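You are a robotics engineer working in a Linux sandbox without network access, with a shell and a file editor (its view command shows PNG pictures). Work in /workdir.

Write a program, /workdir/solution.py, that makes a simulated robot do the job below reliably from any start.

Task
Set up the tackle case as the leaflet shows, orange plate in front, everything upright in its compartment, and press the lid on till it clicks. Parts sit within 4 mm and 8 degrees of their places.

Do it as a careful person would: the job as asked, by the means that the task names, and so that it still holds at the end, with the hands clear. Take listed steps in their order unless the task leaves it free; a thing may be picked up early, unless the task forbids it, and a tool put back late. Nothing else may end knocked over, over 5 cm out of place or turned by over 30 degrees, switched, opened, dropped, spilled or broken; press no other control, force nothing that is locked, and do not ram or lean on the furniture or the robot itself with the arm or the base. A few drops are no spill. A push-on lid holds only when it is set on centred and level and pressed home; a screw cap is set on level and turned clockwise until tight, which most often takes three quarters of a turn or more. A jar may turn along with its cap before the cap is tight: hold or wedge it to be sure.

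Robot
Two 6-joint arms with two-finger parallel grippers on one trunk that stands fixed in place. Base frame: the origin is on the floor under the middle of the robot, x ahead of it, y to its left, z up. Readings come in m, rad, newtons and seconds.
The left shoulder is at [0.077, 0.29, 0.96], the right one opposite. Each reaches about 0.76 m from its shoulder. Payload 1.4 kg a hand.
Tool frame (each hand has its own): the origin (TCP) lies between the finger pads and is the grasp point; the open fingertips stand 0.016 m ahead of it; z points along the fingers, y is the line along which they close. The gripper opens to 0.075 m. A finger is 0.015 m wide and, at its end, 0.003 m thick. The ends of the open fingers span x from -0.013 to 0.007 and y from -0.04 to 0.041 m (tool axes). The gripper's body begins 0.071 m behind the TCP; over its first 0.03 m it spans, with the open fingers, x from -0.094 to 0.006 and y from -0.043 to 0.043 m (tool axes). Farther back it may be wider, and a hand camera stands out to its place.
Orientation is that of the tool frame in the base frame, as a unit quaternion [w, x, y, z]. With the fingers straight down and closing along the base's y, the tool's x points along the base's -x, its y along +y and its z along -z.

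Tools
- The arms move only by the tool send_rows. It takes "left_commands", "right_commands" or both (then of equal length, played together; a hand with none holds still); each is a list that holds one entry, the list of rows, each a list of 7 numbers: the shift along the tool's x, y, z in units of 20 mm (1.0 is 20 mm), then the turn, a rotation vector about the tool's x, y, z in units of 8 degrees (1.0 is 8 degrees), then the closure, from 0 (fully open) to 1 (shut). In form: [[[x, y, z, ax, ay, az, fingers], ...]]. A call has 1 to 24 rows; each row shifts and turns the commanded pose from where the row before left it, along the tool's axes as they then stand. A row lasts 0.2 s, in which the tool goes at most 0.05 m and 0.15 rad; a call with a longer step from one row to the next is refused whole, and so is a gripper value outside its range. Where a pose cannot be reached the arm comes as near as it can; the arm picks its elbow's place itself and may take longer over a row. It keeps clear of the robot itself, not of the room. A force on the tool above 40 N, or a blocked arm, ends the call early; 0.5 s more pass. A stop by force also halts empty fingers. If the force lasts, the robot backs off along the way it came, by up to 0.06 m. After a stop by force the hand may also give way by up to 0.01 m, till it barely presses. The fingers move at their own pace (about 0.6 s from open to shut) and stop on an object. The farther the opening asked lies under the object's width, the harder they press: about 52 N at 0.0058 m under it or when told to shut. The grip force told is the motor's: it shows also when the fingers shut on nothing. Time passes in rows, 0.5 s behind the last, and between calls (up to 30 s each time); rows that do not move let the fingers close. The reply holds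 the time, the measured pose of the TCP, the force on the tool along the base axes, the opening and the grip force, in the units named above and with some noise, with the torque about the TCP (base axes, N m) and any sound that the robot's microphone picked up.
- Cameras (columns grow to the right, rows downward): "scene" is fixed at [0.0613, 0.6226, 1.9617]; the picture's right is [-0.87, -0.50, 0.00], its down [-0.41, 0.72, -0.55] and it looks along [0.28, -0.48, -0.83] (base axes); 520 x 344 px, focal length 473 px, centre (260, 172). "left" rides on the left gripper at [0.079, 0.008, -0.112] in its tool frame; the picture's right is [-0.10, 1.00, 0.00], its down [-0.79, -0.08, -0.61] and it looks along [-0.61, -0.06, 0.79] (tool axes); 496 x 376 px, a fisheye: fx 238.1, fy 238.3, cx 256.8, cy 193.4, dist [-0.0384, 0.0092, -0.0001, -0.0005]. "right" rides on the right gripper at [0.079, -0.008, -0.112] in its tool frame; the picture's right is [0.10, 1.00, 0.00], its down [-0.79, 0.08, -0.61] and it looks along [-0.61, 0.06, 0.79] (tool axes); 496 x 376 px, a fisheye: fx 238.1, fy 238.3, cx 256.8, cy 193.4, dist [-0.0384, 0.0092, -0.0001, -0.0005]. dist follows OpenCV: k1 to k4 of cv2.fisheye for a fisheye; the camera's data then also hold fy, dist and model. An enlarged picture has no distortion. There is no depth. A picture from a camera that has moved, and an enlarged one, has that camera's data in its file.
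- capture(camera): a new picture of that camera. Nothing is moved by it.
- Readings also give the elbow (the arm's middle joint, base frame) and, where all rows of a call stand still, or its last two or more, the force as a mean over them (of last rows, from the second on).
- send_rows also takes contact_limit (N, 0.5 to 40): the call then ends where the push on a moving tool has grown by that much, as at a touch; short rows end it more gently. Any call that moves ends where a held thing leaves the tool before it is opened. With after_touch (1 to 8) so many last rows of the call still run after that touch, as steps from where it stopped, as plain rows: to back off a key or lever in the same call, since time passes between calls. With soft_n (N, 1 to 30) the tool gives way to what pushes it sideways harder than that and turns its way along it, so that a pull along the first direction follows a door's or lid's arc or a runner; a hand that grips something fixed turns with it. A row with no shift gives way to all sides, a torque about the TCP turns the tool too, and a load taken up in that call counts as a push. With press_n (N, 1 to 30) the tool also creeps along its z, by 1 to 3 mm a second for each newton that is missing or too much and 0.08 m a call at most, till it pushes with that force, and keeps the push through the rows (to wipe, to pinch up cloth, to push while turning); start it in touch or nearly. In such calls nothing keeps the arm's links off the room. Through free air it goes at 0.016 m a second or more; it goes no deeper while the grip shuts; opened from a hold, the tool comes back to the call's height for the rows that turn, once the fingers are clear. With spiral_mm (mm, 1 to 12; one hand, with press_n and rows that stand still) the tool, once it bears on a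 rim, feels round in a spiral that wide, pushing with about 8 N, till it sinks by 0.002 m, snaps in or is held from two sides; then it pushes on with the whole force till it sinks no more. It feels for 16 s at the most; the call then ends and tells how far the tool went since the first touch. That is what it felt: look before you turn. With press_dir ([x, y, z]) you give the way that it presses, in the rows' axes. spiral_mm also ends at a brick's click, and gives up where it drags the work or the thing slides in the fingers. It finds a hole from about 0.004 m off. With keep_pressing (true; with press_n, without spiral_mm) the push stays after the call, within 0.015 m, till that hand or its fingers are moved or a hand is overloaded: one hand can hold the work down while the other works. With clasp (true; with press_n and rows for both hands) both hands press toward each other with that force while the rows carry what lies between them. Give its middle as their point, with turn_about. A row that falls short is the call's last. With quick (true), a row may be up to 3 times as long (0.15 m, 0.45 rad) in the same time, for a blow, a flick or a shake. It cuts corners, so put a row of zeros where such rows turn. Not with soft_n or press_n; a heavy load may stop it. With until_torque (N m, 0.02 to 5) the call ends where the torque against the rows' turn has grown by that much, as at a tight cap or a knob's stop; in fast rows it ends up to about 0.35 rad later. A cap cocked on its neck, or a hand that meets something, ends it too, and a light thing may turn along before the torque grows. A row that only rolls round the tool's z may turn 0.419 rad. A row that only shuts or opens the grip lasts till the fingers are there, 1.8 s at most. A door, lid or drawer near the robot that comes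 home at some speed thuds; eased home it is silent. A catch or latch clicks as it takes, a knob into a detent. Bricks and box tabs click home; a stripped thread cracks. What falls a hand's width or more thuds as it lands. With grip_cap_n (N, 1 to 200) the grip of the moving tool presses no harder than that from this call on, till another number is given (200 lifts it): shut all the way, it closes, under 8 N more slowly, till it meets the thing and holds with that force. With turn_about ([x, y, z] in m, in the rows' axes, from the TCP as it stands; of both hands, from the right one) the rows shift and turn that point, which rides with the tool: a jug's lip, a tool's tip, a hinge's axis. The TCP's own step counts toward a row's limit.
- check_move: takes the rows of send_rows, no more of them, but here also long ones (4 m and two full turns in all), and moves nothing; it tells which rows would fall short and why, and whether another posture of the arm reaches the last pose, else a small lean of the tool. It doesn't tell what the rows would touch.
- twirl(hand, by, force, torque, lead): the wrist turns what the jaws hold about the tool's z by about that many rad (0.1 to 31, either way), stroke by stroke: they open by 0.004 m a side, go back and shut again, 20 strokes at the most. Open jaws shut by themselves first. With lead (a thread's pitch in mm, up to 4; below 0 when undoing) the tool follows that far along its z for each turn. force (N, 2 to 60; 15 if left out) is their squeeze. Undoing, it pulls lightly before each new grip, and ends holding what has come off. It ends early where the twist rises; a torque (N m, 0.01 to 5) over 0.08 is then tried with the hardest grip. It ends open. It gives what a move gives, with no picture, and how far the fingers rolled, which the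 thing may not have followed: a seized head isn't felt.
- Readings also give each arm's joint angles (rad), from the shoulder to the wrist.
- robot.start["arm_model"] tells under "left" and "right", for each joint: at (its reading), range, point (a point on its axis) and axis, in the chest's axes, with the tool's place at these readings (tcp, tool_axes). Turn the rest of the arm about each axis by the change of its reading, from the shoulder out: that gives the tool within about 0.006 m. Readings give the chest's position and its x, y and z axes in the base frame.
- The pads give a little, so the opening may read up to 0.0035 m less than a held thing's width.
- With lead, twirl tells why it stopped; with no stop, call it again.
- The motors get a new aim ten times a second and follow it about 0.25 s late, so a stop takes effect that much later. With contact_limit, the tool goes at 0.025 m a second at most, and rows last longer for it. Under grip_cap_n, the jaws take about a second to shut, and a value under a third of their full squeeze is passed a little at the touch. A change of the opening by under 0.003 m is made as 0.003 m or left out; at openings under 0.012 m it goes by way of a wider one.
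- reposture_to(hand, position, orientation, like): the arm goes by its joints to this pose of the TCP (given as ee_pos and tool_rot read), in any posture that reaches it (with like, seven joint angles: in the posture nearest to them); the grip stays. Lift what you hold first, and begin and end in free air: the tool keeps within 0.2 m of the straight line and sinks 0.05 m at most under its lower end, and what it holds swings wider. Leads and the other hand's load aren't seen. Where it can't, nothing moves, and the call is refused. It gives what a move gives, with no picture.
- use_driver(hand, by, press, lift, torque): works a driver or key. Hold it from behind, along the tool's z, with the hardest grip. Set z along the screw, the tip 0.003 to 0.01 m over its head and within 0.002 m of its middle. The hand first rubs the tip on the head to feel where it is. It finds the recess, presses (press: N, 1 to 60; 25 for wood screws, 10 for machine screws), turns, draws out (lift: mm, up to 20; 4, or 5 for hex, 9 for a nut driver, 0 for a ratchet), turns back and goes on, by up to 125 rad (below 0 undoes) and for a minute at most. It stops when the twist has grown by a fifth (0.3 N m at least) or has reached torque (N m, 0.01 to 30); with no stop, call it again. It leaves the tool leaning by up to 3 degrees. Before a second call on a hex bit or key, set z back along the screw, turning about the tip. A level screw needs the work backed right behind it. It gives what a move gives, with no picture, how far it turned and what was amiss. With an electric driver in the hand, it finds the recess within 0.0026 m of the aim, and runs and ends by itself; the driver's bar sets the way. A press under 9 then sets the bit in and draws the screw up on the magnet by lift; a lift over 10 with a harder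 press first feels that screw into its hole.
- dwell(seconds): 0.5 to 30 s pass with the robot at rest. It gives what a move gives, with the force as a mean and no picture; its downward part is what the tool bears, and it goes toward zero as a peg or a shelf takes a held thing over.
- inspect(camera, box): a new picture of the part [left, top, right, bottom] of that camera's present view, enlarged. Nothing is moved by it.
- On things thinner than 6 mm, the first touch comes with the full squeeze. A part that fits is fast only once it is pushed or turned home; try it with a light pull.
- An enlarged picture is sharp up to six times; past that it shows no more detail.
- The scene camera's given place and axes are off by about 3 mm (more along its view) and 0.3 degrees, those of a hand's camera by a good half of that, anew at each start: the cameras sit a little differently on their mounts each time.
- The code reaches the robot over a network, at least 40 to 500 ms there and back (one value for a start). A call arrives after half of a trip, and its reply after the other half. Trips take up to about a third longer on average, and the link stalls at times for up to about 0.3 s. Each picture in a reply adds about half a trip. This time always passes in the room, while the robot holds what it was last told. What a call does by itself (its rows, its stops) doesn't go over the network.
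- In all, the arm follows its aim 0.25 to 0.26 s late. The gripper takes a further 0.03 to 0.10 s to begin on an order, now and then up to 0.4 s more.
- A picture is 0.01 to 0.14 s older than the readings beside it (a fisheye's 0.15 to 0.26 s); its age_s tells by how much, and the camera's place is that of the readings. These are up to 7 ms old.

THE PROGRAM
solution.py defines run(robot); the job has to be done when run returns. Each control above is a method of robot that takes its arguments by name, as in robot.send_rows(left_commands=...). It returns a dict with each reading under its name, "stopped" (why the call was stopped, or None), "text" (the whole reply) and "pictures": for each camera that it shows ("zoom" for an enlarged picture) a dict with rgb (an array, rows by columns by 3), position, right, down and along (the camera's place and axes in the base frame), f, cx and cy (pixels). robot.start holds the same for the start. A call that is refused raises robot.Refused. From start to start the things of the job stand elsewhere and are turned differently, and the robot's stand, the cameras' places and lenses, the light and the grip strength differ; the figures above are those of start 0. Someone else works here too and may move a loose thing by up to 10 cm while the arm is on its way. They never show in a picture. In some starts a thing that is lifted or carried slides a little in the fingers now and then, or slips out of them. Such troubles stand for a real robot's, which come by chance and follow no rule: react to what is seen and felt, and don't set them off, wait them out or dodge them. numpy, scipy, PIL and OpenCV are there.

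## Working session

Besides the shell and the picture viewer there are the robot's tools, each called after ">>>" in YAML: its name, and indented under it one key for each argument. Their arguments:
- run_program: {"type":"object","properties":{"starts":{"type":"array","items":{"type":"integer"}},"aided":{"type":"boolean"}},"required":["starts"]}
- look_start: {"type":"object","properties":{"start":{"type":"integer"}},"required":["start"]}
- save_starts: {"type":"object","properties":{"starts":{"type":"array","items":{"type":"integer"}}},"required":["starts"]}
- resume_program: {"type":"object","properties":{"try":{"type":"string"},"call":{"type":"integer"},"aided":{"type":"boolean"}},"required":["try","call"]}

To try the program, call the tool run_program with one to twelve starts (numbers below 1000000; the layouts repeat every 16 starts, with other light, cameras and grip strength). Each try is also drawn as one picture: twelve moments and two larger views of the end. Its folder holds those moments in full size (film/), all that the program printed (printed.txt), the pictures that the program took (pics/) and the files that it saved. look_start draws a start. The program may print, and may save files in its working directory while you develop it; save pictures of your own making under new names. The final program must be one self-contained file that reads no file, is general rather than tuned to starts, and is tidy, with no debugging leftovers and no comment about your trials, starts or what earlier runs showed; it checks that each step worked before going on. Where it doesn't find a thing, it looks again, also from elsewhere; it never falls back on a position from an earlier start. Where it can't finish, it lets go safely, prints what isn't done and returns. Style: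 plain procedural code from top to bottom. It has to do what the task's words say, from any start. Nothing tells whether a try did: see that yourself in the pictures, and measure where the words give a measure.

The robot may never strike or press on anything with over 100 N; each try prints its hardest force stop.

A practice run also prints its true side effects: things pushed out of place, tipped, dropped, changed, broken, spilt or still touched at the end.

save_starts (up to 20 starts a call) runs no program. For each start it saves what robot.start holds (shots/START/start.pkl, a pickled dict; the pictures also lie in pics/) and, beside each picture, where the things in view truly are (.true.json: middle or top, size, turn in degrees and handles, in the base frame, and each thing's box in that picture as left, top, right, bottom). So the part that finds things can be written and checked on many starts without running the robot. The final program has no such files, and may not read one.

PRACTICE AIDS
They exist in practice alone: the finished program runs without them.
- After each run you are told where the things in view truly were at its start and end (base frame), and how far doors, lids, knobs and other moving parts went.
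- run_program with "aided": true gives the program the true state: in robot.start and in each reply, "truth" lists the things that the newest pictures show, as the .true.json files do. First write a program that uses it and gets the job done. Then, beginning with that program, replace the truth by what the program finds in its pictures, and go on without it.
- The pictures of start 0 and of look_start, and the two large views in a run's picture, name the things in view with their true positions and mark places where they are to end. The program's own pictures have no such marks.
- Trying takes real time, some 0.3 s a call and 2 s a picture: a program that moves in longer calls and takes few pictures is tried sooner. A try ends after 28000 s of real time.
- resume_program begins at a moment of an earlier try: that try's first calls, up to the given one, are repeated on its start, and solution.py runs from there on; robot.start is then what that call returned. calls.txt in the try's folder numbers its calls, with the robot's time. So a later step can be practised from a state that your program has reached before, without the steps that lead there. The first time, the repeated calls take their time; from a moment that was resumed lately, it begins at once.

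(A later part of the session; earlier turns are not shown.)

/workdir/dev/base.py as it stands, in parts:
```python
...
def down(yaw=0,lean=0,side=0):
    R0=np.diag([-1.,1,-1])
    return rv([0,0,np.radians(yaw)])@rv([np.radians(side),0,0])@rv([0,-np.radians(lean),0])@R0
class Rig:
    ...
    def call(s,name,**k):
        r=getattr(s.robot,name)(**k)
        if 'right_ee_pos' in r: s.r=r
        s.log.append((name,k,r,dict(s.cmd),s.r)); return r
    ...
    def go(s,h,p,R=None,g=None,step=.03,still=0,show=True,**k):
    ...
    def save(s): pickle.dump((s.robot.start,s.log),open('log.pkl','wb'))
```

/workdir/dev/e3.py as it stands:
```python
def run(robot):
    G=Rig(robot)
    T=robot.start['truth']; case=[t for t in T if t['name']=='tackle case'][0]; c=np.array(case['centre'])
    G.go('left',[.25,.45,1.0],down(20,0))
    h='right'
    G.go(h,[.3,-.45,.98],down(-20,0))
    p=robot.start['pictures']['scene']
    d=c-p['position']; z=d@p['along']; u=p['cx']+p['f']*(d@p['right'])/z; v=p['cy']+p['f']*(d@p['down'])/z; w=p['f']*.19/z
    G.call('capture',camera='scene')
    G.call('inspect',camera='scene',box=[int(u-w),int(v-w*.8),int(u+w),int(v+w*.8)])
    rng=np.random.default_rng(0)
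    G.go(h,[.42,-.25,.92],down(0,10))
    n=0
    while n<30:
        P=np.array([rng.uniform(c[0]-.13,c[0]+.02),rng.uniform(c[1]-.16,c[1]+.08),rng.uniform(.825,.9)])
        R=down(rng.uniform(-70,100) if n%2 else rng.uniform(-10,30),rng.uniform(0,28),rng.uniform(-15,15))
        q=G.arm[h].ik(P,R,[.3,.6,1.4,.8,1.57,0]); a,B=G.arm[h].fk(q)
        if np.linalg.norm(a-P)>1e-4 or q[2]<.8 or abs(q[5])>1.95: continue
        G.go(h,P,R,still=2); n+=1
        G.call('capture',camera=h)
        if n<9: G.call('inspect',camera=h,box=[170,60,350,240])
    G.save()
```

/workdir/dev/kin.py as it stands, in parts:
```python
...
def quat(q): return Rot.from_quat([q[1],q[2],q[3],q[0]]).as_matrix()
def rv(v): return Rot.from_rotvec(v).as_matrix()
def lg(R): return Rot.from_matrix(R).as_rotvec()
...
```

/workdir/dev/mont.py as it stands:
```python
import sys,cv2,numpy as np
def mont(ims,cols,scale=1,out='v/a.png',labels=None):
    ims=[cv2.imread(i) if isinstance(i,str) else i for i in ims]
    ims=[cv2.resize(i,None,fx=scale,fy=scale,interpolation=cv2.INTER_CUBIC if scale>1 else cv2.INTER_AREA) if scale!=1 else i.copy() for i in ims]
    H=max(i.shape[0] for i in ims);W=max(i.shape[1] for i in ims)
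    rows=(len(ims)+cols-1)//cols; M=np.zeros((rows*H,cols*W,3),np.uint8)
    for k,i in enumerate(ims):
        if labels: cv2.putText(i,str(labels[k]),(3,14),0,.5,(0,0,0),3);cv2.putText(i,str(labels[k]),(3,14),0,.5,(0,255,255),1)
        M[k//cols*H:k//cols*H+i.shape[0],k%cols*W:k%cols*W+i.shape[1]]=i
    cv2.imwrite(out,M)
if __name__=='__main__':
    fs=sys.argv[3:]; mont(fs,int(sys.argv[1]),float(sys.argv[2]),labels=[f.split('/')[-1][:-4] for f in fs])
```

View /workdir/v/a.png

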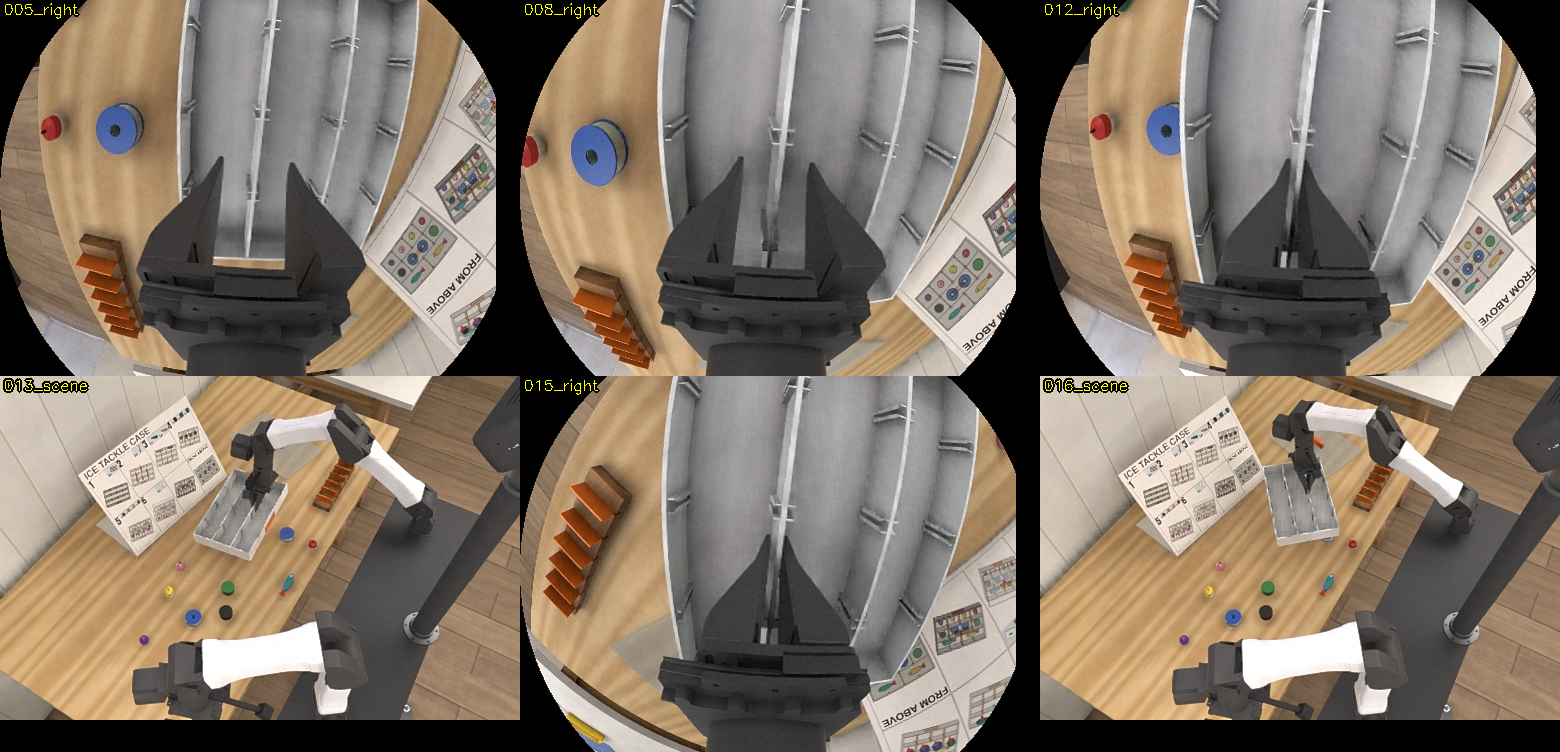

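```bash
cd /workdir
cat > dev/cam.py <<'EOF'
import numpy as np,cv2
def project(p,X):
    d=np.asarray(X)-p['position']; x=d@p['right'];y=d@p['down'];z=d@p['along']
    if p.get('model')=='fisheye':
        r=np.hypot(x,y)+1e-12; t=np.arctan2(r,z); k=p['dist']; td=t*(1+k[0]*t**2+k[1]*t**4+k[2]*t**6+k[3]*t**8)
        return np.stack([p['cx']+p['f']*td*x/r,p['cy']+p['fy']*td*y/r],-1)
    z=np.maximum(z,1e-4)
    return np.stack([p['cx']+p['f']*x/z,p['cy']+p['f']*y/z],-1)
def ortho(p,z=.74,res=.003,x=(.2,1.05),y=(-.85,.7)):
    X,Y=np.meshgrid(np.arange(x[1],x[0],-res),np.arange(y[1],y[0],-res),indexing='ij')
    uv=project(p,np.stack([X,Y,X*0+z],-1)).astype(np.float32)
    return cv2.remap(p['rgb'],uv[...,0]-.5,uv[...,1]-.5,cv2.INTER_LINEAR)
EOF
cat > dev/a2.py <<'EOF'
import sys;sys.path.insert(0,'dev')
from cam import *; from mont import mont
import pickle
ims=[]
res=.0033
for s in range(16):
    d=pickle.load(open(f'shots/{s}/start.pkl','rb'))
    o=ortho(d['pictures']['scene'],res=res)[...,::-1].copy()
    px=lambda x,y:(int((.7-y)/res),int((1.05-x)/res))
    for sy in (.3,-.3):
        cv2.circle(o,px(.06,sy),int(.57/res),(0,0,255),1); cv2.circle(o,px(.06,sy),int(.67/res),(255,0,0),1)
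    for x in (.3,.4,.5,.6,.7): cv2.putText(o,str(x),px(x-.01,.7),0,.35,(0,0,0)); cv2.line(o,px(x,.63),px(x,.58),(0,0,0))
    ims.append(o)
mont(ims,4,labels=list(range(16)))
EOF
python3 dev/a2.py
```

```text
(no output)
```

View /workdir/v/a.png

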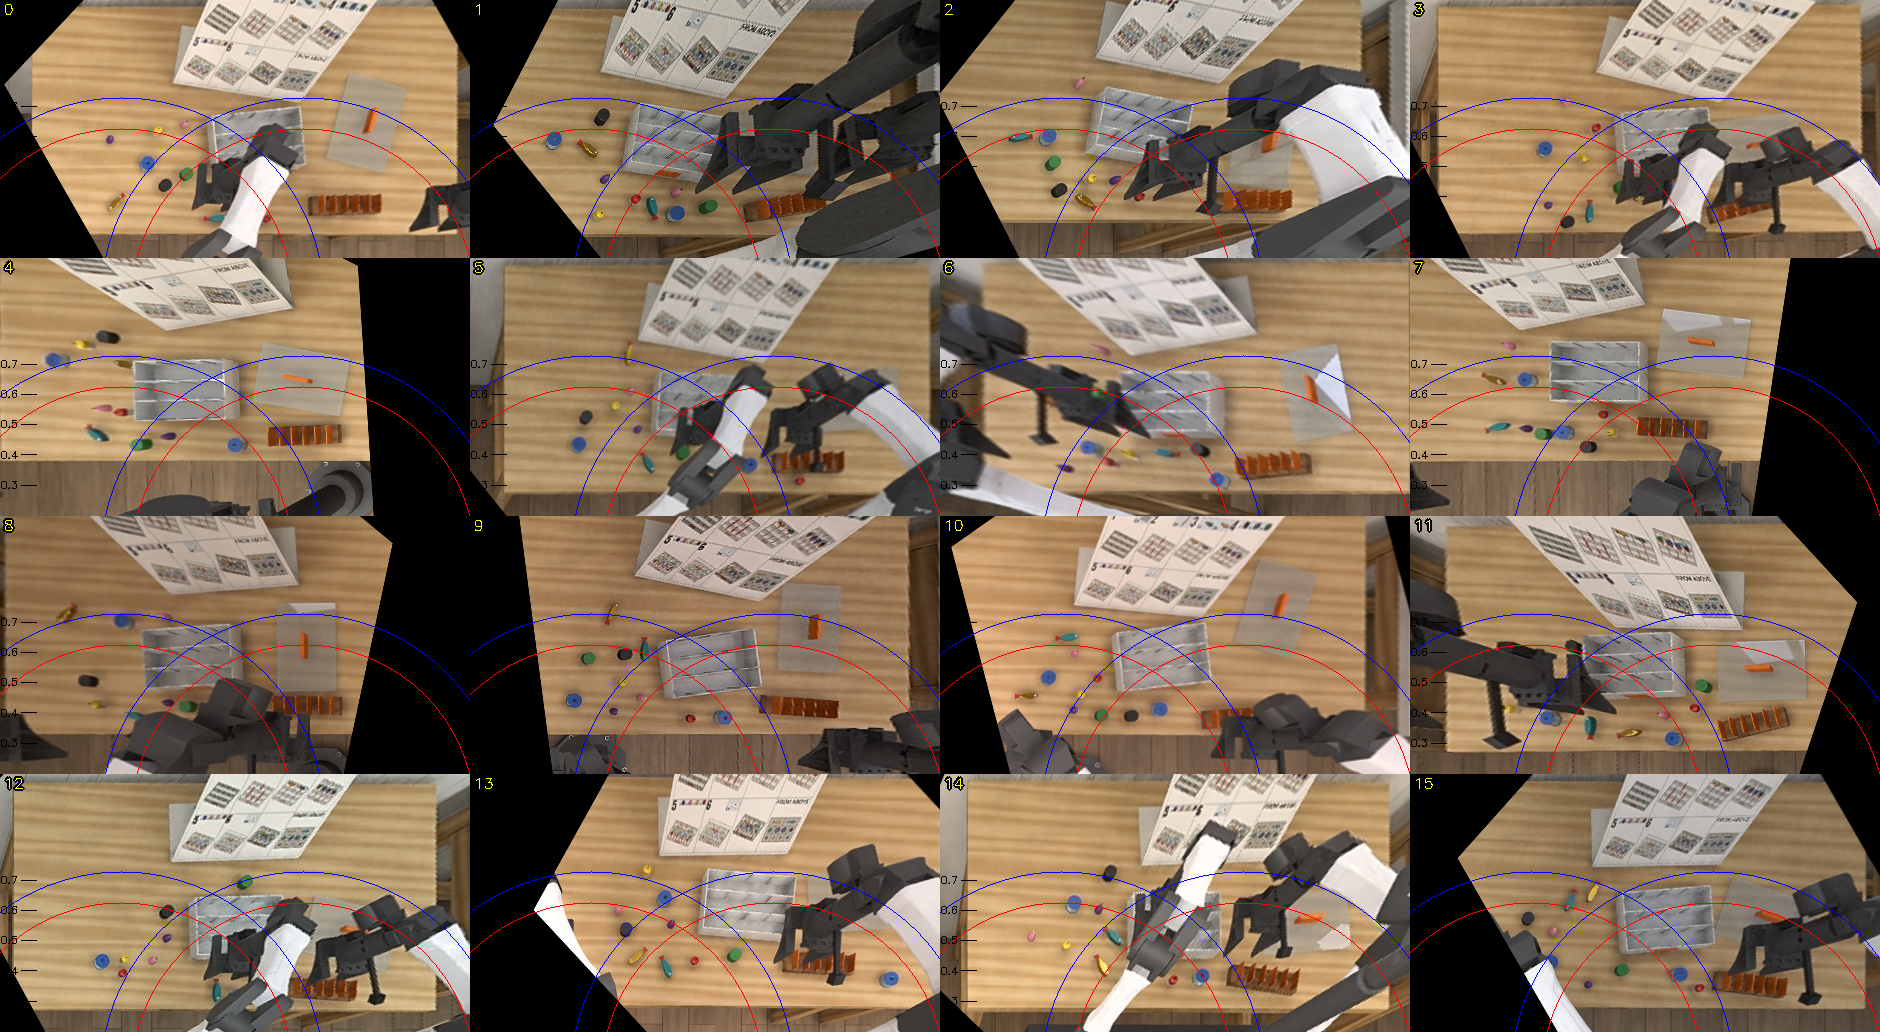

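>>> save_starts:
  starts: [16,23,39,20]

```text
shots/16: start.pkl, pics/000_scene.true.json, pics/000_right.true.json, pics/000_left.true.json
shots/23: start.pkl, pics/000_scene.true.json, pics/000_right.true.json, pics/000_left.true.json
shots/39: start.pkl, pics/000_scene.true.json, pics/000_right.true.json, pics/000_left.true.json
shots/20: start.pkl, pics/000_scene.true.json, pics/000_right.true.json, pics/000_left.true.json
```

```bash
cd /workdir; python3 -c "
import json,pickle,numpy as np
for s in [0,16,7,23,39,4,20]:
    T=json.load(open(f'shots/{s}/pics/000_scene.true.json'))['things']
    d=pickle.load(open(f'shots/{s}/start.pkl','rb'))
    print(s,d['pictures']['scene']['position'],d['pictures']['scene']['f'],d['right_ee_pos'],T[0]['centre'],T[0]['yaw'],T[1]['centre'],T[-1]['centre'])
"
```

```text
0 [0.0613 0.6226 1.9617] 472.6 [0.2525, -0.4738, 0.9616] [0.569, -0.122, 0.761] -84.0 [0.369, -0.329, 0.766] [0.636, 0.101, 0.755]
16 [0.1211 0.7133 1.9107] 465.8 [0.2521, -0.4732, 0.9615] [0.569, -0.122, 0.761] -84.0 [0.369, -0.329, 0.766] [0.636, 0.101, 0.755]
7 [ 0.4206 -0.6485  1.5881] 328.2 [0.2935, -0.4143, 0.9604] [0.662, 0.055, 0.761] -91.0 [0.492, -0.081, 0.766] [0.757, 0.36, 0.755]
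23 [ 0.28   -0.5692  1.6978] 373.0 [0.2938, -0.4143, 0.9603] [0.662, 0.055, 0.761] -91.0 [0.492, -0.081, 0.766] [0.757, 0.36, 0.755]
39 [ 0.2905 -0.705   1.9739] 463.5 [0.2918, -0.4131, 0.9611] [0.662, 0.055, 0.761] -91.0 [0.492, -0.081, 0.766] [0.757, 0.36, 0.755]
4 [ 0.5494 -0.8425  1.4201] 355.4 [0.2855, -0.4255, 0.9847] [0.607, 0.048, 0.761] -89.0 [0.463, -0.227, 0.766] [0.553, 0.338, 0.755]
20 [ 0.5572 -0.7981  1.4908] 340.8 [0.3193, -0.0959, 0.9651] [0.607, 0.048, 0.761] -89.0 [0.463, -0.227, 0.766] [0.553, 0.338, 0.755]
```

```bash
cd /workdir; python3 -c "
import json,pickle,numpy as np
for s in range(16):
    T={}
    for c in ['scene','left','right']:
        for t in json.load(open(f'shots/{s}/pics/000_{c}.true.json'))['things']:
            T[(t['name'],tuple(t['centre']))]=t
    o=[]
    for t in T.values():
        x,y,z=t['centre']; r=np.hypot(x-.06,abs(y)-.3)
        if r>.6 and 'case' not in t['name']: o.append('%s %.3f'%(t['name'].split()[0][:5]+t['name'].split()[-1][:4],r)+(' a%d'%((t['yaw']-np.degrees(np.arctan2(y-.3,x-.06))+90)%180-90) if 'lure' in t['name'] else ''))
    print(s,len(T),o)
"
cat > dev/e5.py <<'EOF'
def zoom(G,X,w):
    p=G.robot.start['pictures']['scene']
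    d=np.array(X)-p['position']; z=d@p['along']; u=p['cx']+p['f']*(d@p['right'])/z; v=p['cy']+p['f']*(d@p['down'])/z; w=p['f']*w/z
    return G.call('inspect',camera='scene',box=[int(u-w*1.5),int(v-w),int(u+w*1.5),int(v+w)])
def run(robot):
    G=Rig(robot); h='right'
    cam=robot.start['pictures']['scene']['position']
    P=np.array([.45,-.28,.9])
    G.go(h,[.35,-.3,.98],down(0,10),show=False)
    d=P-cam; d/=np.linalg.norm(d); print(d)
    for R,g in ((down(0,0,-35),0),(down(0,0,-35),1),(down(90,35,0),0),(down(-90,35,0),0),(down(-90,35,0),.8),(down(0,20,0),0)):
        if g==0 and R[1,1]<.5: R=rv([-.6,0,0])@down(90 if R[0,1]<0 else -90,0)
        G.call('reposture_to',hand=h,position=list(P),orientation=list(np.roll(Rot.from_matrix(R).as_quat(),1))); G.cmd[h]=(P,R)
        G.go(h,P,R,g=g,still=3)
        zoom(G,P-R[:,2]*.065,.1)
    R=down(0,50)
    G.go(h,[.6,-.3,.83],R)
    for x in (.68,.70,.71,.72,.73,.74,.75):
        a,A=G.cmd[h]
        print(robot.check_move(right_commands=[[[*(A.T@([x,-.3,.83]-a)/.02),0,0,0,0]]])['text'][:150])
        G.go(h,[x,-.3,.83],R)
    G.go(h,[.6,-.3,.83],R)
    G.save()
EOF
cat dev/kin.py dev/base.py dev/e5.py > solution.py
```

```text
0 16 ['pinkweig 0.609']
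1 16 []
2 16 ['pinkweig 0.715']
3 16 ['pinkweig 0.660']
4 16 ['goldlure 0.633 a76', 'bluespoo 0.674', 'blackpot 0.722', 'yellobobb 0.702']
5 16 ['goldlure 0.681 a3']
6 16 ['pinkweig 0.692']
7 16 ['goldlure 0.600 a56', 'pinkweig 0.700']
8 16 ['goldlure 0.689 a-55', 'bluespoo 0.639', 'pinkweig 0.672']
9 16 ['goldlure 0.672 a-21']
10 16 []
11 16 []
12 16 ['greenpot 0.662']
13 16 ['bluespoo 0.611', 'yellobobb 0.673']
14 16 ['blackpot 0.671']
15 16 ['goldlure 0.629 a-11']
```

>>> run_program:
  starts: [4]

```text
start 4: the program ran to its end; ended at 33 s after 35 calls; force stops 0; side effects: none; picture: runs/011_start4/film.png
truly, at the start (base frame, m): tackle case middle [0.607, 0.048, 0.761], turned -89.0 degrees; divider middle [0.463, -0.227, 0.766], turned -88.0 degrees; divider middle [0.464, -0.263, 0.766], turned -88.0 degrees; divider middle [0.465, -0.299, 0.766], turned -88.0 degrees; divider middle [0.467, -0.335, 0.766], turned -88.0 degrees; divider middle [0.468, -0.371, 0.766], turned -88.0 degrees; divider middle [0.469, -0.407, 0.766], turned -88.0 degrees; gold jigging lure middle [0.692, 0.258, 0.748], turned 73.0 degrees; teal jigging lure middle [0.471, 0.366, 0.748], turned -129.0 degrees; green bait pot middle [0.435, 0.211, 0.752], turned 50.0 degrees; blue line spool middle [0.708, 0.486, 0.749], turned 67.0 degrees; blue line spool middle [0.435, -0.095, 0.749], turned 62.0 degrees; black bait pot middle [0.782, 0.318, 0.752], turned 156.0 degrees; red bobber middle [0.54, 0.265, 0.757], turned -66.0 degrees; yellow bobber middle [0.756, 0.389, 0.757], turned 6.0 degrees; pink depth weight middle [0.553, 0.338, 0.755], turned -39.0 degrees
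truly, at the end (base frame, m): tackle case middle [0.607, 0.048, 0.761], turned -89.0 degrees; divider middle [0.463, -0.227, 0.766], turned -88.0 degrees; divider middle [0.464, -0.263, 0.766], turned -88.0 degrees; divider middle [0.465, -0.299, 0.766], turned -88.0 degrees; divider middle [0.467, -0.335, 0.766], turned -88.0 degrees; divider middle [0.468, -0.371, 0.766], turned -88.0 degrees; divider middle [0.469, -0.407, 0.766], turned -88.0 degrees; gold jigging lure middle [0.692, 0.258, 0.748], turned 73.0 degrees; teal jigging lure middle [0.471, 0.366, 0.748], turned -129.0 degrees; green bait pot middle [0.435, 0.211, 0.752], turned 50.0 degrees; blue line spool middle [0.708, 0.486, 0.749], turned 67.0 degrees; blue line spool middle [0.435, -0.095, 0.749], turned 62.0 degrees; black bait pot middle [0.782, 0.318, 0.752], turned 156.0 degrees; red bobber middle [0.54, 0.265, 0.757], turned -66.0 degrees; yellow bobber middle [0.756, 0.389, 0.757], turned 6.0 degrees; pink depth weight middle [0.553, 0.338, 0.755], turned -39.0 degrees
258 0.801 1.14  1.368 2.152 0.305] dq [  2  13 -16  13   6   8] 0.0751 None
 7.5 [ 0.45 -0.28  0.9 ] e [-0.7  0.1  1.7] [ 0.4 -0.1 -0.1] F [-2.1, -1.0, -0.4] q [0.258 0.805 1.131 1.377 2.152 0.312] dq [ 2  9 -7  4  6  1] 0.0 None
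 11.1 [ 0.45 -0.28  0.9 ] e [-0.6 -2.4 -3. ] [-0.8  0.6 -0.6] F [2.4, -0.3, -0.7] q [ 0.363  0.738  1.379  1.283  2.131 -1.126] dq [  4 -17   7  -8  -5  -9] 0.0751 None
 14.8 [ 0.45 -0.28  0.9 ] e [-0.7  3.5 -6. ] [0.3 1.1 0.7] F [3.3, 0.9, -1.3] q [0.202 0.576 1.44  1.271 2.15  1.799] dq [ -6 -18   6  -1   8   8] 0.0751 None
 17.7 [ 0.45 -0.28  0.9 ] e [-0.2  2.1 -5. ] [0.2 0.7 0.2] F [0.6, 0.4, -1.4] q [0.204 0.576 1.442 1.272 2.162 1.812] dq [ -3 -14   1   4   6   2] 0.015 None
 21.2 [ 0.45 -0.28  0.9 ] e [-0.5  1.3 -3.3] [-0.3  0.5 -0.1] F [1.4, 0.5, -0.8] q [0.058 0.349 1.744 0.712 1.595 0.056] dq [ -5 -14   6  -4  -6  -6] 0.0748 None
 23.3 [ 0.6  -0.3   0.83] e [-5.5  2.5 -0.6] [ 0.1  0.8 -0.3] F [-3.4, 0.1, 1.6] q [ 0.005  0.648  1.805 -0.169  1.578  0.009] dq [ -5  11 -14 -12  -7  -9] 0.0748 None
every row is in reach
 24.7 [ 0.68 -0.3   0.83] e [-1.2  1.6  4.2] [ 0.1 -0.8 -0.3] F [-9.1, 0.5, 0.6] q [0.003 0.915 1.307 0.031 1.578 0.009] dq [ -3  18 -26  24  -7  -9] 0.0748 None
every row is in reach
 25.7 [ 0.7  -0.3   0.83] e [-0.5  1.7  5.1] [ 0.1 -0.9 -0.3] F [-8.1, 0.5, 0.3] q [0.003 1.    1.141 0.113 1.578 0.009] dq [ -3  20 -27  22  -7  -9] 0.0748 None
every row is in reach
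 26.7 [ 0.71 -0.3   0.83] e [-0.3  1.7  4.7] [ 0.1 -0.8 -0.3] F [-10.7, 0.1, 0.5] q [0.003 1.049 1.045 0.159 1.578 0.009] dq [ -3  20 -27  23  -7  -9] 0.0748 None
every row is in reach
 27.7 [ 0.72 -0.3   0.83] e [0.7 1.8 6.2] [ 0.1 -0.9 -0.3] F [-11.2, -0.6, -0.3] q [0.003 1.107 0.929 0.218 1.578 0.009] dq [ -3  17 -20  17  -7  -9] 0.0748 None
every row is in reach
 28.7 [ 0.73 -0.3   0.83] e [0.7 2.  5.6] [ 0.1 -0.9 -0.3] F [-10.6, 0.3, 0.2] q [0.003 1.171 0.805 0.278 1.578 0.009] dq [ -3  19 -25  21  -7  -9] 0.0748 None
every row is in reach
 29.7 [ 0.74 -0.3   0.83] e [0.  1.8 3. ] [ 0.1 -0.6 -0.3] F [-13.5, 0.1, -0.8] q [0.003 1.258 0.639 0.361 1.578 0.009] dq [ -3  18 -30  23  -7  -9] 0.0748 None
every row is in reach
 30.7 [ 0.75 -0.3   0.83] e [ 3.   2.  14.7] [ 0.1 -2.  -0.5] F [-7.5, 1.1, 1.4] q [0.003 1.379 0.365 0.492 1.578 0.009] dq [ -3 -30  97 -35  -7  -9] 0.0748 None
 32.6 [ 0.6  -0.3   0.83] e [-1.3 -0.1 -6.2] [ 0.   1.2 -0.4] F [5.9, 0.9, -1.1] q [ 0.002  0.675  1.777 -0.161  1.576  0.005] dq [ -2 -16  14 -20  -5  -5] 0.0748 None
```

```bash
cd /workdir; D=$(ls -d runs/* | tail -1); python3 dev/mont.py 3 1.2 $(ls $D/pics/*zoom.png);  head -8 $D/printed.txt| sed 's/  */ /g; s/\[ /[/g'
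```

```text
[-0.12866943 0.72813437 -0.67324922]
 4.4 [0.45 -0.28 0.9 ] e [-0.6 0.1 1. ] [0.6 -0.3 0.2] F [-6.4, -2.3, -0.9] q [0.258 0.801 1.14 1.368 2.152 0.305] dq [2 13 -16 13 6 8] 0.0751 None
 7.5 [0.45 -0.28 0.9 ] e [-0.7 0.1 1.7] [0.4 -0.1 -0.1] F [-2.1, -1.0, -0.4] q [0.258 0.805 1.131 1.377 2.152 0.312] dq [2 9 -7 4 6 1] 0.0 None
 11.1 [0.45 -0.28 0.9 ] e [-0.6 -2.4 -3. ] [-0.8 0.6 -0.6] F [2.4, -0.3, -0.7] q [0.363 0.738 1.379 1.283 2.131 -1.126] dq [4 -17 7 -8 -5 -9] 0.0751 None
 14.8 [0.45 -0.28 0.9 ] e [-0.7 3.5 -6. ] [0.3 1.1 0.7] F [3.3, 0.9, -1.3] q [0.202 0.576 1.44 1.271 2.15 1.799] dq [-6 -18 6 -1 8 8] 0.0751 None
 17.7 [0.45 -0.28 0.9 ] e [-0.2 2.1 -5. ] [0.2 0.7 0.2] F [0.6, 0.4, -1.4] q [0.204 0.576 1.442 1.272 2.162 1.812] dq [-3 -14 1 4 6 2] 0.015 None
 21.2 [0.45 -0.28 0.9 ] e [-0.5 1.3 -3.3] [-0.3 0.5 -0.1] F [1.4, 0.5, -0.8] q [0.058 0.349 1.744 0.712 1.595 0.056] dq [-5 -14 6 -4 -6 -6] 0.0748 None
 23.3 [0.6 -0.3 0.83] e [-5.5 2.5 -0.6] [0.1 0.8 -0.3] F [-3.4, 0.1, 1.6] q [0.005 0.648 1.805 -0.169 1.578 0.009] dq [-5 11 -14 -12 -7 -9] 0.0748 None
```

View /workdir/v/a.png

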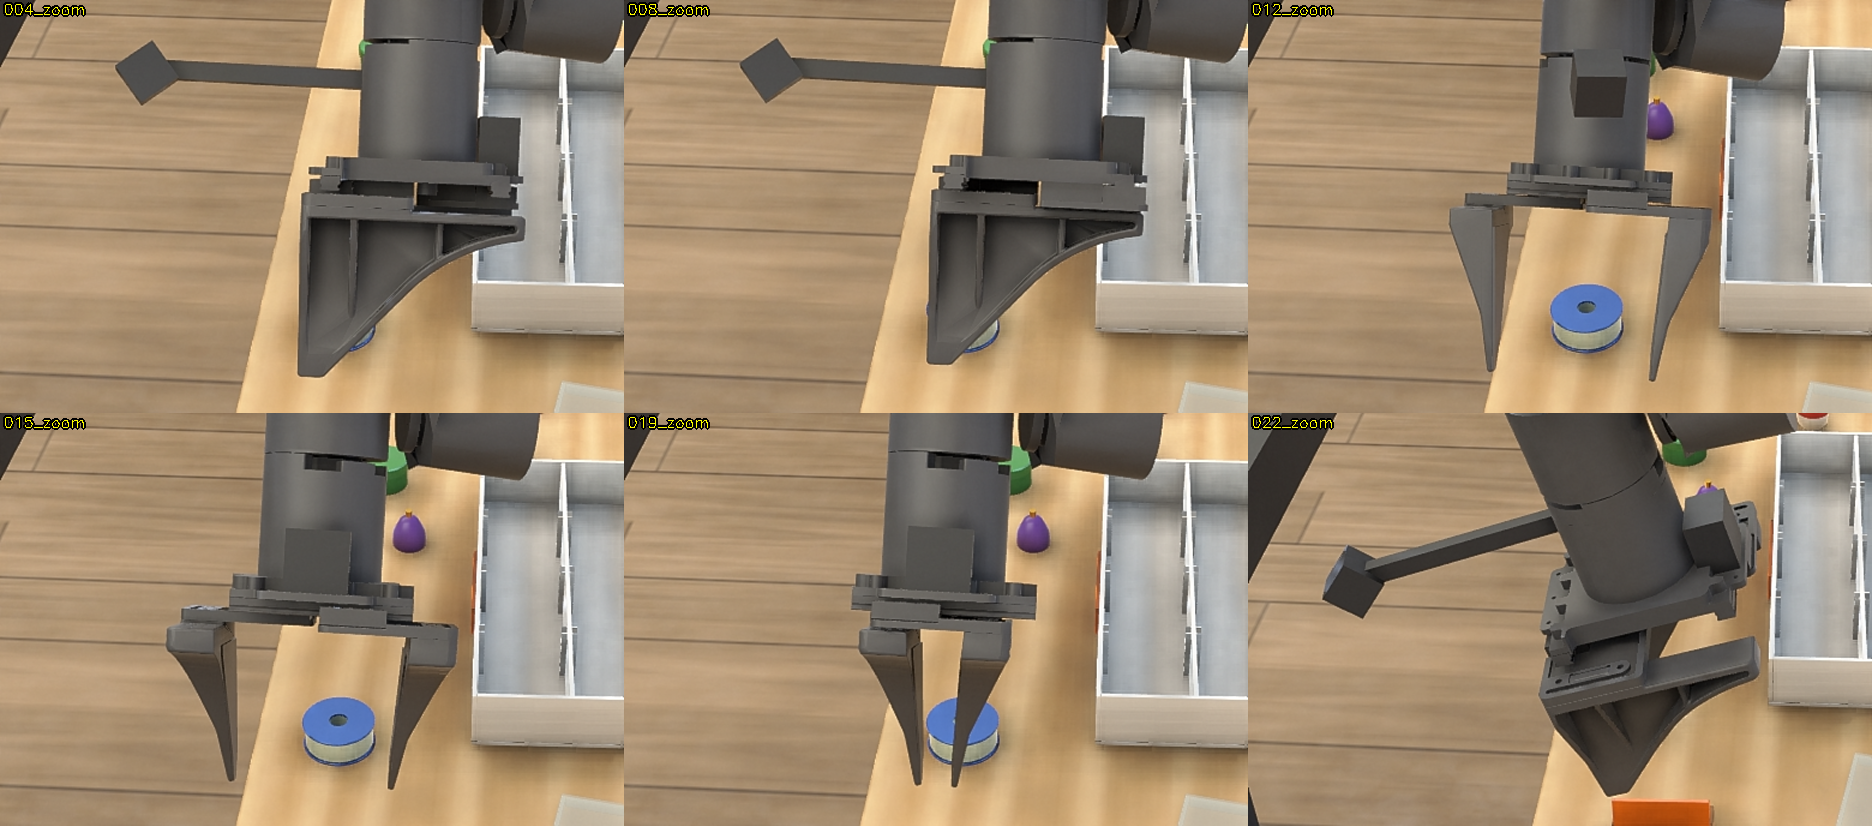

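```bash
cd /workdir
cat > dev/fit1.py <<'EOF'
import sys;sys.path.insert(0,'dev')
from cam import *; from kin import *; from mont import mont
import pickle
from scipy import ndimage, optimize
np.set_printoptions(precision=3,suppress=True,linewidth=200)
def T4(p,R):
    T=np.eye(4);T[:3,:3]=R;T[:3,3]=p;return T
def app(T,X): return X@T[:3,:3].T+T[:3,3]
def camT(p): return T4(p['position'],Rot.from_matrix(np.stack([p['right'],p['down'],p['along']],1)).as_matrix())
def pix(p,C):
    x,y,z=C[...,0],C[...,1],C[...,2]
    if p.get('model')=='fisheye':
        r=np.hypot(x,y)+1e-12; t=np.arctan2(r,z); k=p['dist']; td=t*(1+k[0]*t**2+k[1]*t**4+k[2]*t**6+k[3]*t**8)
        return np.stack([p['cx']+p['f']*td*x/r,p['cy']+p['fy']*td*y/r],-1)
    z=np.maximum(z,1e-4)
    return np.stack([p['cx']+p['f']*x/z,p['cy']+p['f']*y/z],-1)
def samp(img,uv):
    return cv2.remap(img,(uv[...,0]-.5).astype(np.float32),(uv[...,1]-.5).astype(np.float32),cv2.INTER_LINEAR,borderMode=cv2.BORDER_REPLICATE)
def nudge(T,d,c):
    R=rv(d[3:]); return T4(d[:3]+c-R@c,R)@T
if __name__=='__main__':
    st,log=pickle.load(open('runs/007_start0/log.pkl','rb'))
    W=T4([.569,-.122,.74],rv([0,0,np.radians(6)]))
    ims=[]
    for n,k,r,cmd,rd in log:
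        if n=='capture' and k['camera']=='right':
            p=r['pictures']['right']; T=np.linalg.inv(camT(p))@W; im=p['rgb'][...,::-1].copy()
            for x in (-.093,-.031,.031,.093):
                for u,v in pix(p,app(T,np.array([[x,y,.042] for y in np.linspace(-.139,.139,40)]))): cv2.circle(im,(int(u),int(v)),1,(0,0,255),-1)
            for y in (-.139,.139):
                for u,v in pix(p,app(T,np.array([[x,y,.042] for x in np.linspace(-.093,.093,30)]))): cv2.circle(im,(int(u),int(v)),1,(0,0,255),-1)
            ims.append(im)
    mont(ims[:8],4)
EOF
python3 dev/fit1.py
```

```text
(no output)
```

View /workdir/v/a.png

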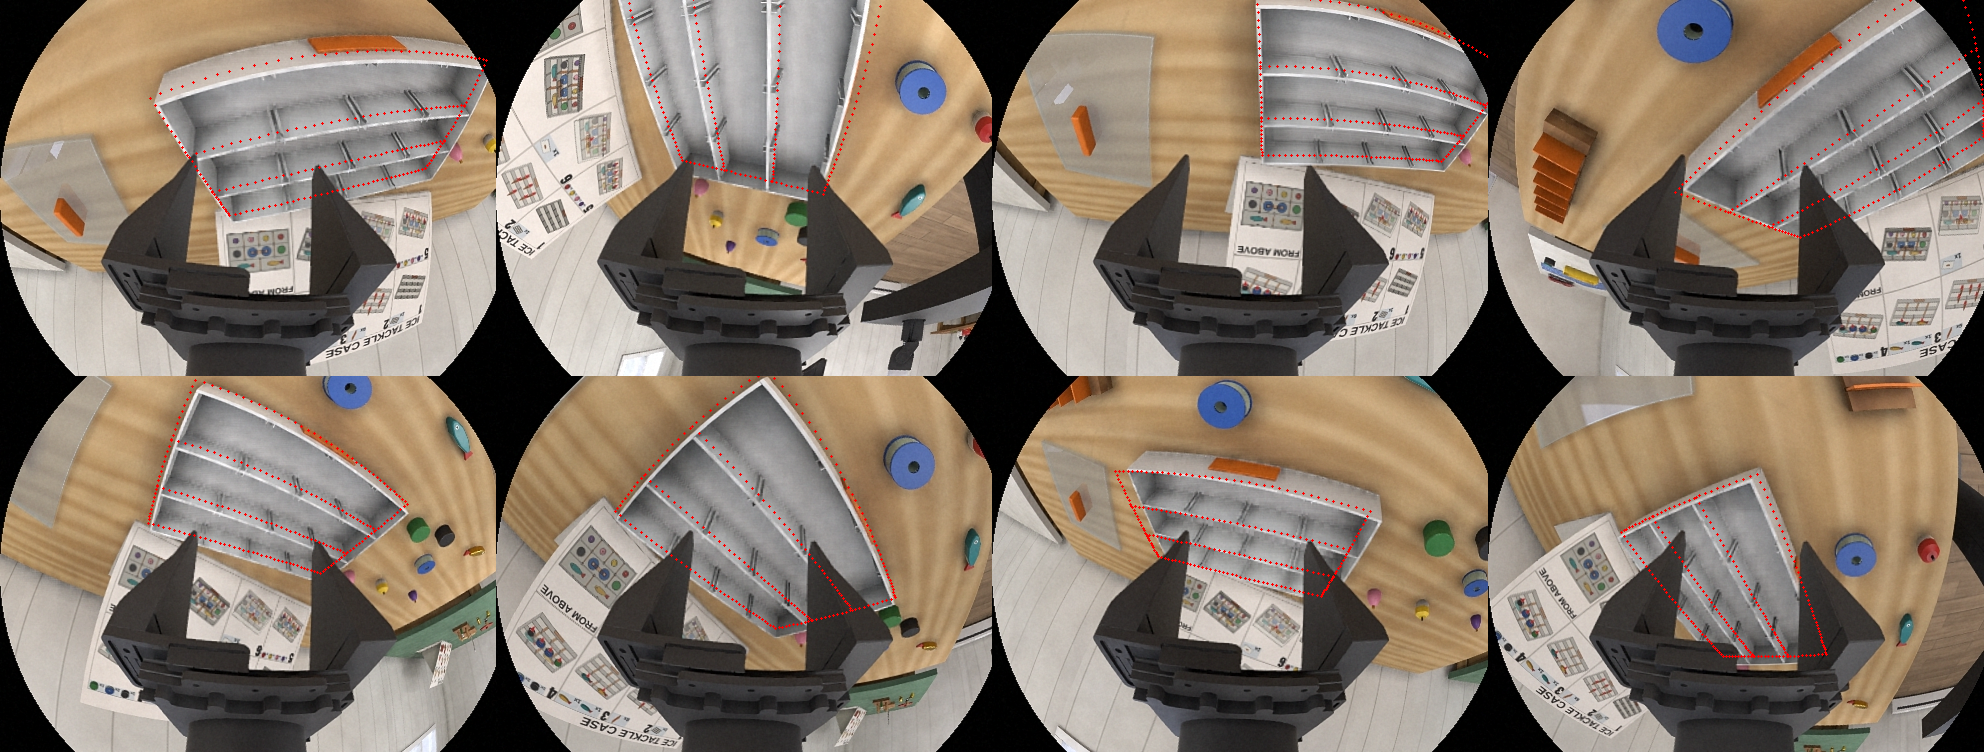

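```bash
cd /workdir; cat > dev/fit2.py <<'EOF'
import sys;sys.path.insert(0,'dev')
from fit1 import *
H=.042
def rims(D,step=.006):
    hx,hy,t,ix,ti=D['hx'],D['hy'],D['t'],D['ix'],D['ti']
    P=[];Tn=[];A=[];K=[]
    for k,(x,w) in enumerate(((-hx+t/2,t),(-ix,ti),(ix,ti),(hx-t/2,t))):
        for y in np.linspace(-.132,.132,45): P.append([x,y,H]);Tn.append([0,1,0]);A.append([w/2,0,0]);K.append(k)
    for k,y in enumerate((-hy+t/2,hy-t/2)):
        for x in np.linspace(-.087,.087,41):
            if abs(abs(x)-ix)>.004: P.append([x,y,H]);Tn.append([1,0,0]);A.append([0,t/2,0]);K.append(4+k)
    return np.array(P),np.array(Tn,float),np.array(A),np.array(K)
def hand_mask(p,Ttool,w):
    m=np.zeros(p['rgb'].shape[:2],np.uint8); T=np.linalg.inv(camT(p))@Ttool
    parts=[]
    for s in(-1,1):
        parts.append([[x,s*(w/2+y),z] for x,z,th in((.008,.018,.003),(-.005,.018,.003),(.008,-.025,.011),(-.045,-.025,.011),(.008,-.066,.024),(-.06,-.04,.015),(-.06,-.066,.024)) for y in(-.001,th)])
        parts.append([[x,s*(w/2+y),z] for x in(-.095,0) for z in(-.05,-.072) for y in(-.001,.024)])
    parts.append([[x,y,z] for x in(-.095,.008) for z in(-.066,-.11) for y in(-.045,.045)])
    for q in parts:
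        q=np.array(q); q=(q[:,None,None]+(q[None,:,None]-q[:,None,None])*np.linspace(0,1,4)[None,None,:,None]).reshape(-1,3)
        cv2.fillConvexPoly(m,cv2.convexHull(np.clip(pix(p,app(T,q)),-3000,3000).astype(np.int32)),1)
    if p.get('model')=='fisheye':
        v,u=np.indices(m.shape); m[np.hypot(u-p['cx'],v-p['cy'])>243]=1
    m[:2]=m[-2:]=1;m[:,:2]=m[:,-2:]=1
    return cv2.dilate(m,np.ones((5,5),np.uint8))
def lin(p,T,P,Tn,c):
    C=app(T,P); uv=pix(p,C); t=pix(p,C+Tn@T[:3,:3].T*1e-4)-uv; t/=np.linalg.norm(t,axis=1)[:,None]+1e-12; n=np.stack([-t[:,1],t[:,0]],1)
    g=np.stack([((pix(p,C+e*1e-5)-uv)*n).sum(1)/1e-5 for e in np.eye(3)],1)
    return C,uv,n,g,np.hstack([g,np.cross(C-c,g)])
def response(G,uv,n,w,S):
    s=np.arange(-S,S+.01,.25 if S<4 else .5)
    f=lambda o:samp(G,uv[:,None]+n[:,None]*(s[None]+o[:,None])[...,None])
    w=np.maximum(w,.7)
    a=f(-w+.7)-f(-w-.7); b=f(w-.7)-f(w+.7)
    return s,a,b
def fit_case(p,T,mask,D,sig,c,rng=np.random.default_rng(0)):
    G=cv2.GaussianBlur(np.log(p['rgb'].astype(np.float32)[...,1:].mean(2)+10),(0,0),.6)
    P,Tn,A,K=rims(D); Wi=np.diag(1/sig**2); tot=np.zeros(6)
    def setup(T):
        C,uv,n,g,J=lin(p,T,P,Tn,c); w=np.abs((g*(A@T[:3,:3].T)).sum(1))
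        ok=(C[:,2]>.02)&(samp(mask,uv)==0)
        return uv[ok],n[ok],J[ok],w[ok],ok
    uv,n,J,w,ok=setup(T)
    S=float(np.clip(2.5*np.percentile(np.linalg.norm(J*sig,axis=1),80),5,60))//1
    s,a,b=response(G,uv,n,w,S); r=np.clip(a+b+np.minimum(a,b),0,.3)
    mu=np.zeros((1,6)); sd=sig.copy()
    pop=rng.normal(size=(3000,6))*sig
    for it in range(9):
        blur=S/4*.62**it
        rr=ndimage.gaussian_filter1d(r,max(blur*2,.8),axis=1); rr[:,0]=rr[:,-1]=0
        idx=np.clip(np.rint((pop@J.T+S)*2).astype(int),0,len(s)-1)
        sc=rr[np.arange(len(J)),idx].mean(1)*np.exp(-.01*((pop/sig)**2).sum(1))
        el=pop[np.argsort(-sc)[:40]]
        pop=np.vstack([el,el[rng.integers(0,40,600)]+.6*(el[rng.integers(0,40,600)]-el[rng.integers(0,40,600)])+rng.normal(size=(600,6))*sig*.1*.6**it])
    T=nudge(T,el[0],c); tot+=el[0]
    for S in (3.5,2.5,2,1.5,1.5):
        uv,n,J,w,ok=setup(T); s,a,b=response(G,uv,n,w,S); r=a+b
        i=np.clip(r.argmax(1),1,len(s)-2); k=np.arange(len(i)); y0,y1,y2=r[k,i-1],r[k,i],r[k,i+1]
        off=s[i]+np.clip(.5*(y0-y2)/np.minimum(y0-2*y1+y2,-1e-9),-1,1)*(s[1]-s[0])
        q=np.clip(y1/.15,0,1)**2*(np.abs(s[i])<S-.3)
        d=np.zeros(6)
        for _ in range(5):
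            e=off-J@d; wt=q/(1+(e/.4)**2)/.5**2
            Hh=J.T@(J*wt[:,None])+Wi; d=np.linalg.solve(Hh,J.T@(wt*off)-Wi@tot)
        T=nudge(T,d,c); tot+=d
    return T,dict(uv=uv,n=n,off=off-J@d,q=q,ok=ok,H=Hh,J=J,wt=wt,w=w,G=G)
if __name__=='__main__':
    st,log=pickle.load(open('runs/007_start0/log.pkl','rb'))
    W=T4([.569,-.122,.74],rv([0,0,np.radians(6)]))
    D=dict(hx=.0945,hy=.14,t=.0025,ix=.031,ti=.0025)
    import time
    for rep in range(3):
        ims=[];out=[];HH=np.zeros((2,2));bb=np.zeros(2)
        for n,k,r,cmd,rd in log:
            if k.get('camera')=='right':
                p=list(r['pictures'].values())[0]; T0=np.linalg.inv(camT(p))@W; im=p['rgb'][...,::-1].copy()
                Tt=T4(rd['right_ee_pos'],quat(rd['right_tool_rot']))
                m=hand_mask(p,Tt,rd['right_gripper_width']); c=(np.linalg.inv(camT(p))@Tt)[:3,3]
                t=time.time(); T,I=fit_case(p,T0,m,D,np.array([.006]*3+[.04]*3),c); t=time.time()-t
                good=(np.abs(I['off'])<.6)&(I['q']>.3)
                for (u,v),g in zip(I['uv'],good): cv2.circle(im,(int(u),int(v)),1,(0,200,0) if g else (0,0,255),-1)
                im[(m>0)&(cv2.erode(m,np.ones((3,3),np.uint8))==0)]=255
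                ims.append(im)
                Ttrue=W@np.linalg.inv(T)@np.linalg.inv(camT(p))@Tt
                out.append((n,rd,Tt,Ttrue,I['H'],good.mean(),cmd))
                if rep==2: print(n[:3],'%.2f %.2f %.2f'%(t,good.mean(),I['off'][good].std()),np.round((Ttrue-Tt)[:3,3]*1000,1),np.round(np.degrees(lg(Ttrue[:3,:3]@Tt[:3,:3].T)),2))
                if n=='capture' and good.mean()>.6:
                    P0,Tn,_,_=rims(D); u0=pix(p,app(T,P0))[I['ok']]
                    B=np.stack([((pix(p,app(T,rims({**D,key:D[key]+1e-5})[0]))[I['ok']]-u0)*I['n']).sum(1)/1e-5 for key in('hx','ix')],1)
                    wt=I['wt'];J=I['J']; B=B-J@np.linalg.solve(I['H'],J.T@(B*wt[:,None])); HH+=B.T@(B*wt[:,None]); bb+=B.T@(wt*I['off'])
        d=np.linalg.solve(HH,bb); D['hx']+=d[0];D['ix']+=d[1]; print(D)
    pickle.dump((st,out),open('dev/poses0.pkl','wb'))
    mont(ims[:8],4)
EOF
python3 dev/fit2.py
```

```text
Traceback (most recent call last):
  File "/workdir/dev/fit2.py", line 80, in <module>
    t=time.time(); T,I=fit_case(p,T0,m,D,np.array([.006]*3+[.04]*3),c); t=time.time()-t
                       ~~~~~~~~^^^^^^^^^^^^^^^^^^^^^^^^^^^^^^^^^^^^^^^
  File "/workdir/dev/fit2.py", line 44, in fit_case
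    uv,n,J,w,ok=setup(T)
                ~~~~~^^^
  File "/workdir/dev/fit2.py", line 43, in setup
    return uv[ok],n[ok],J[ok],w[ok],ok
           ~~^^^^
IndexError: boolean index did not match indexed array along axis 1; size of axis is 2 but size of corresponding boolean axis is 254
```

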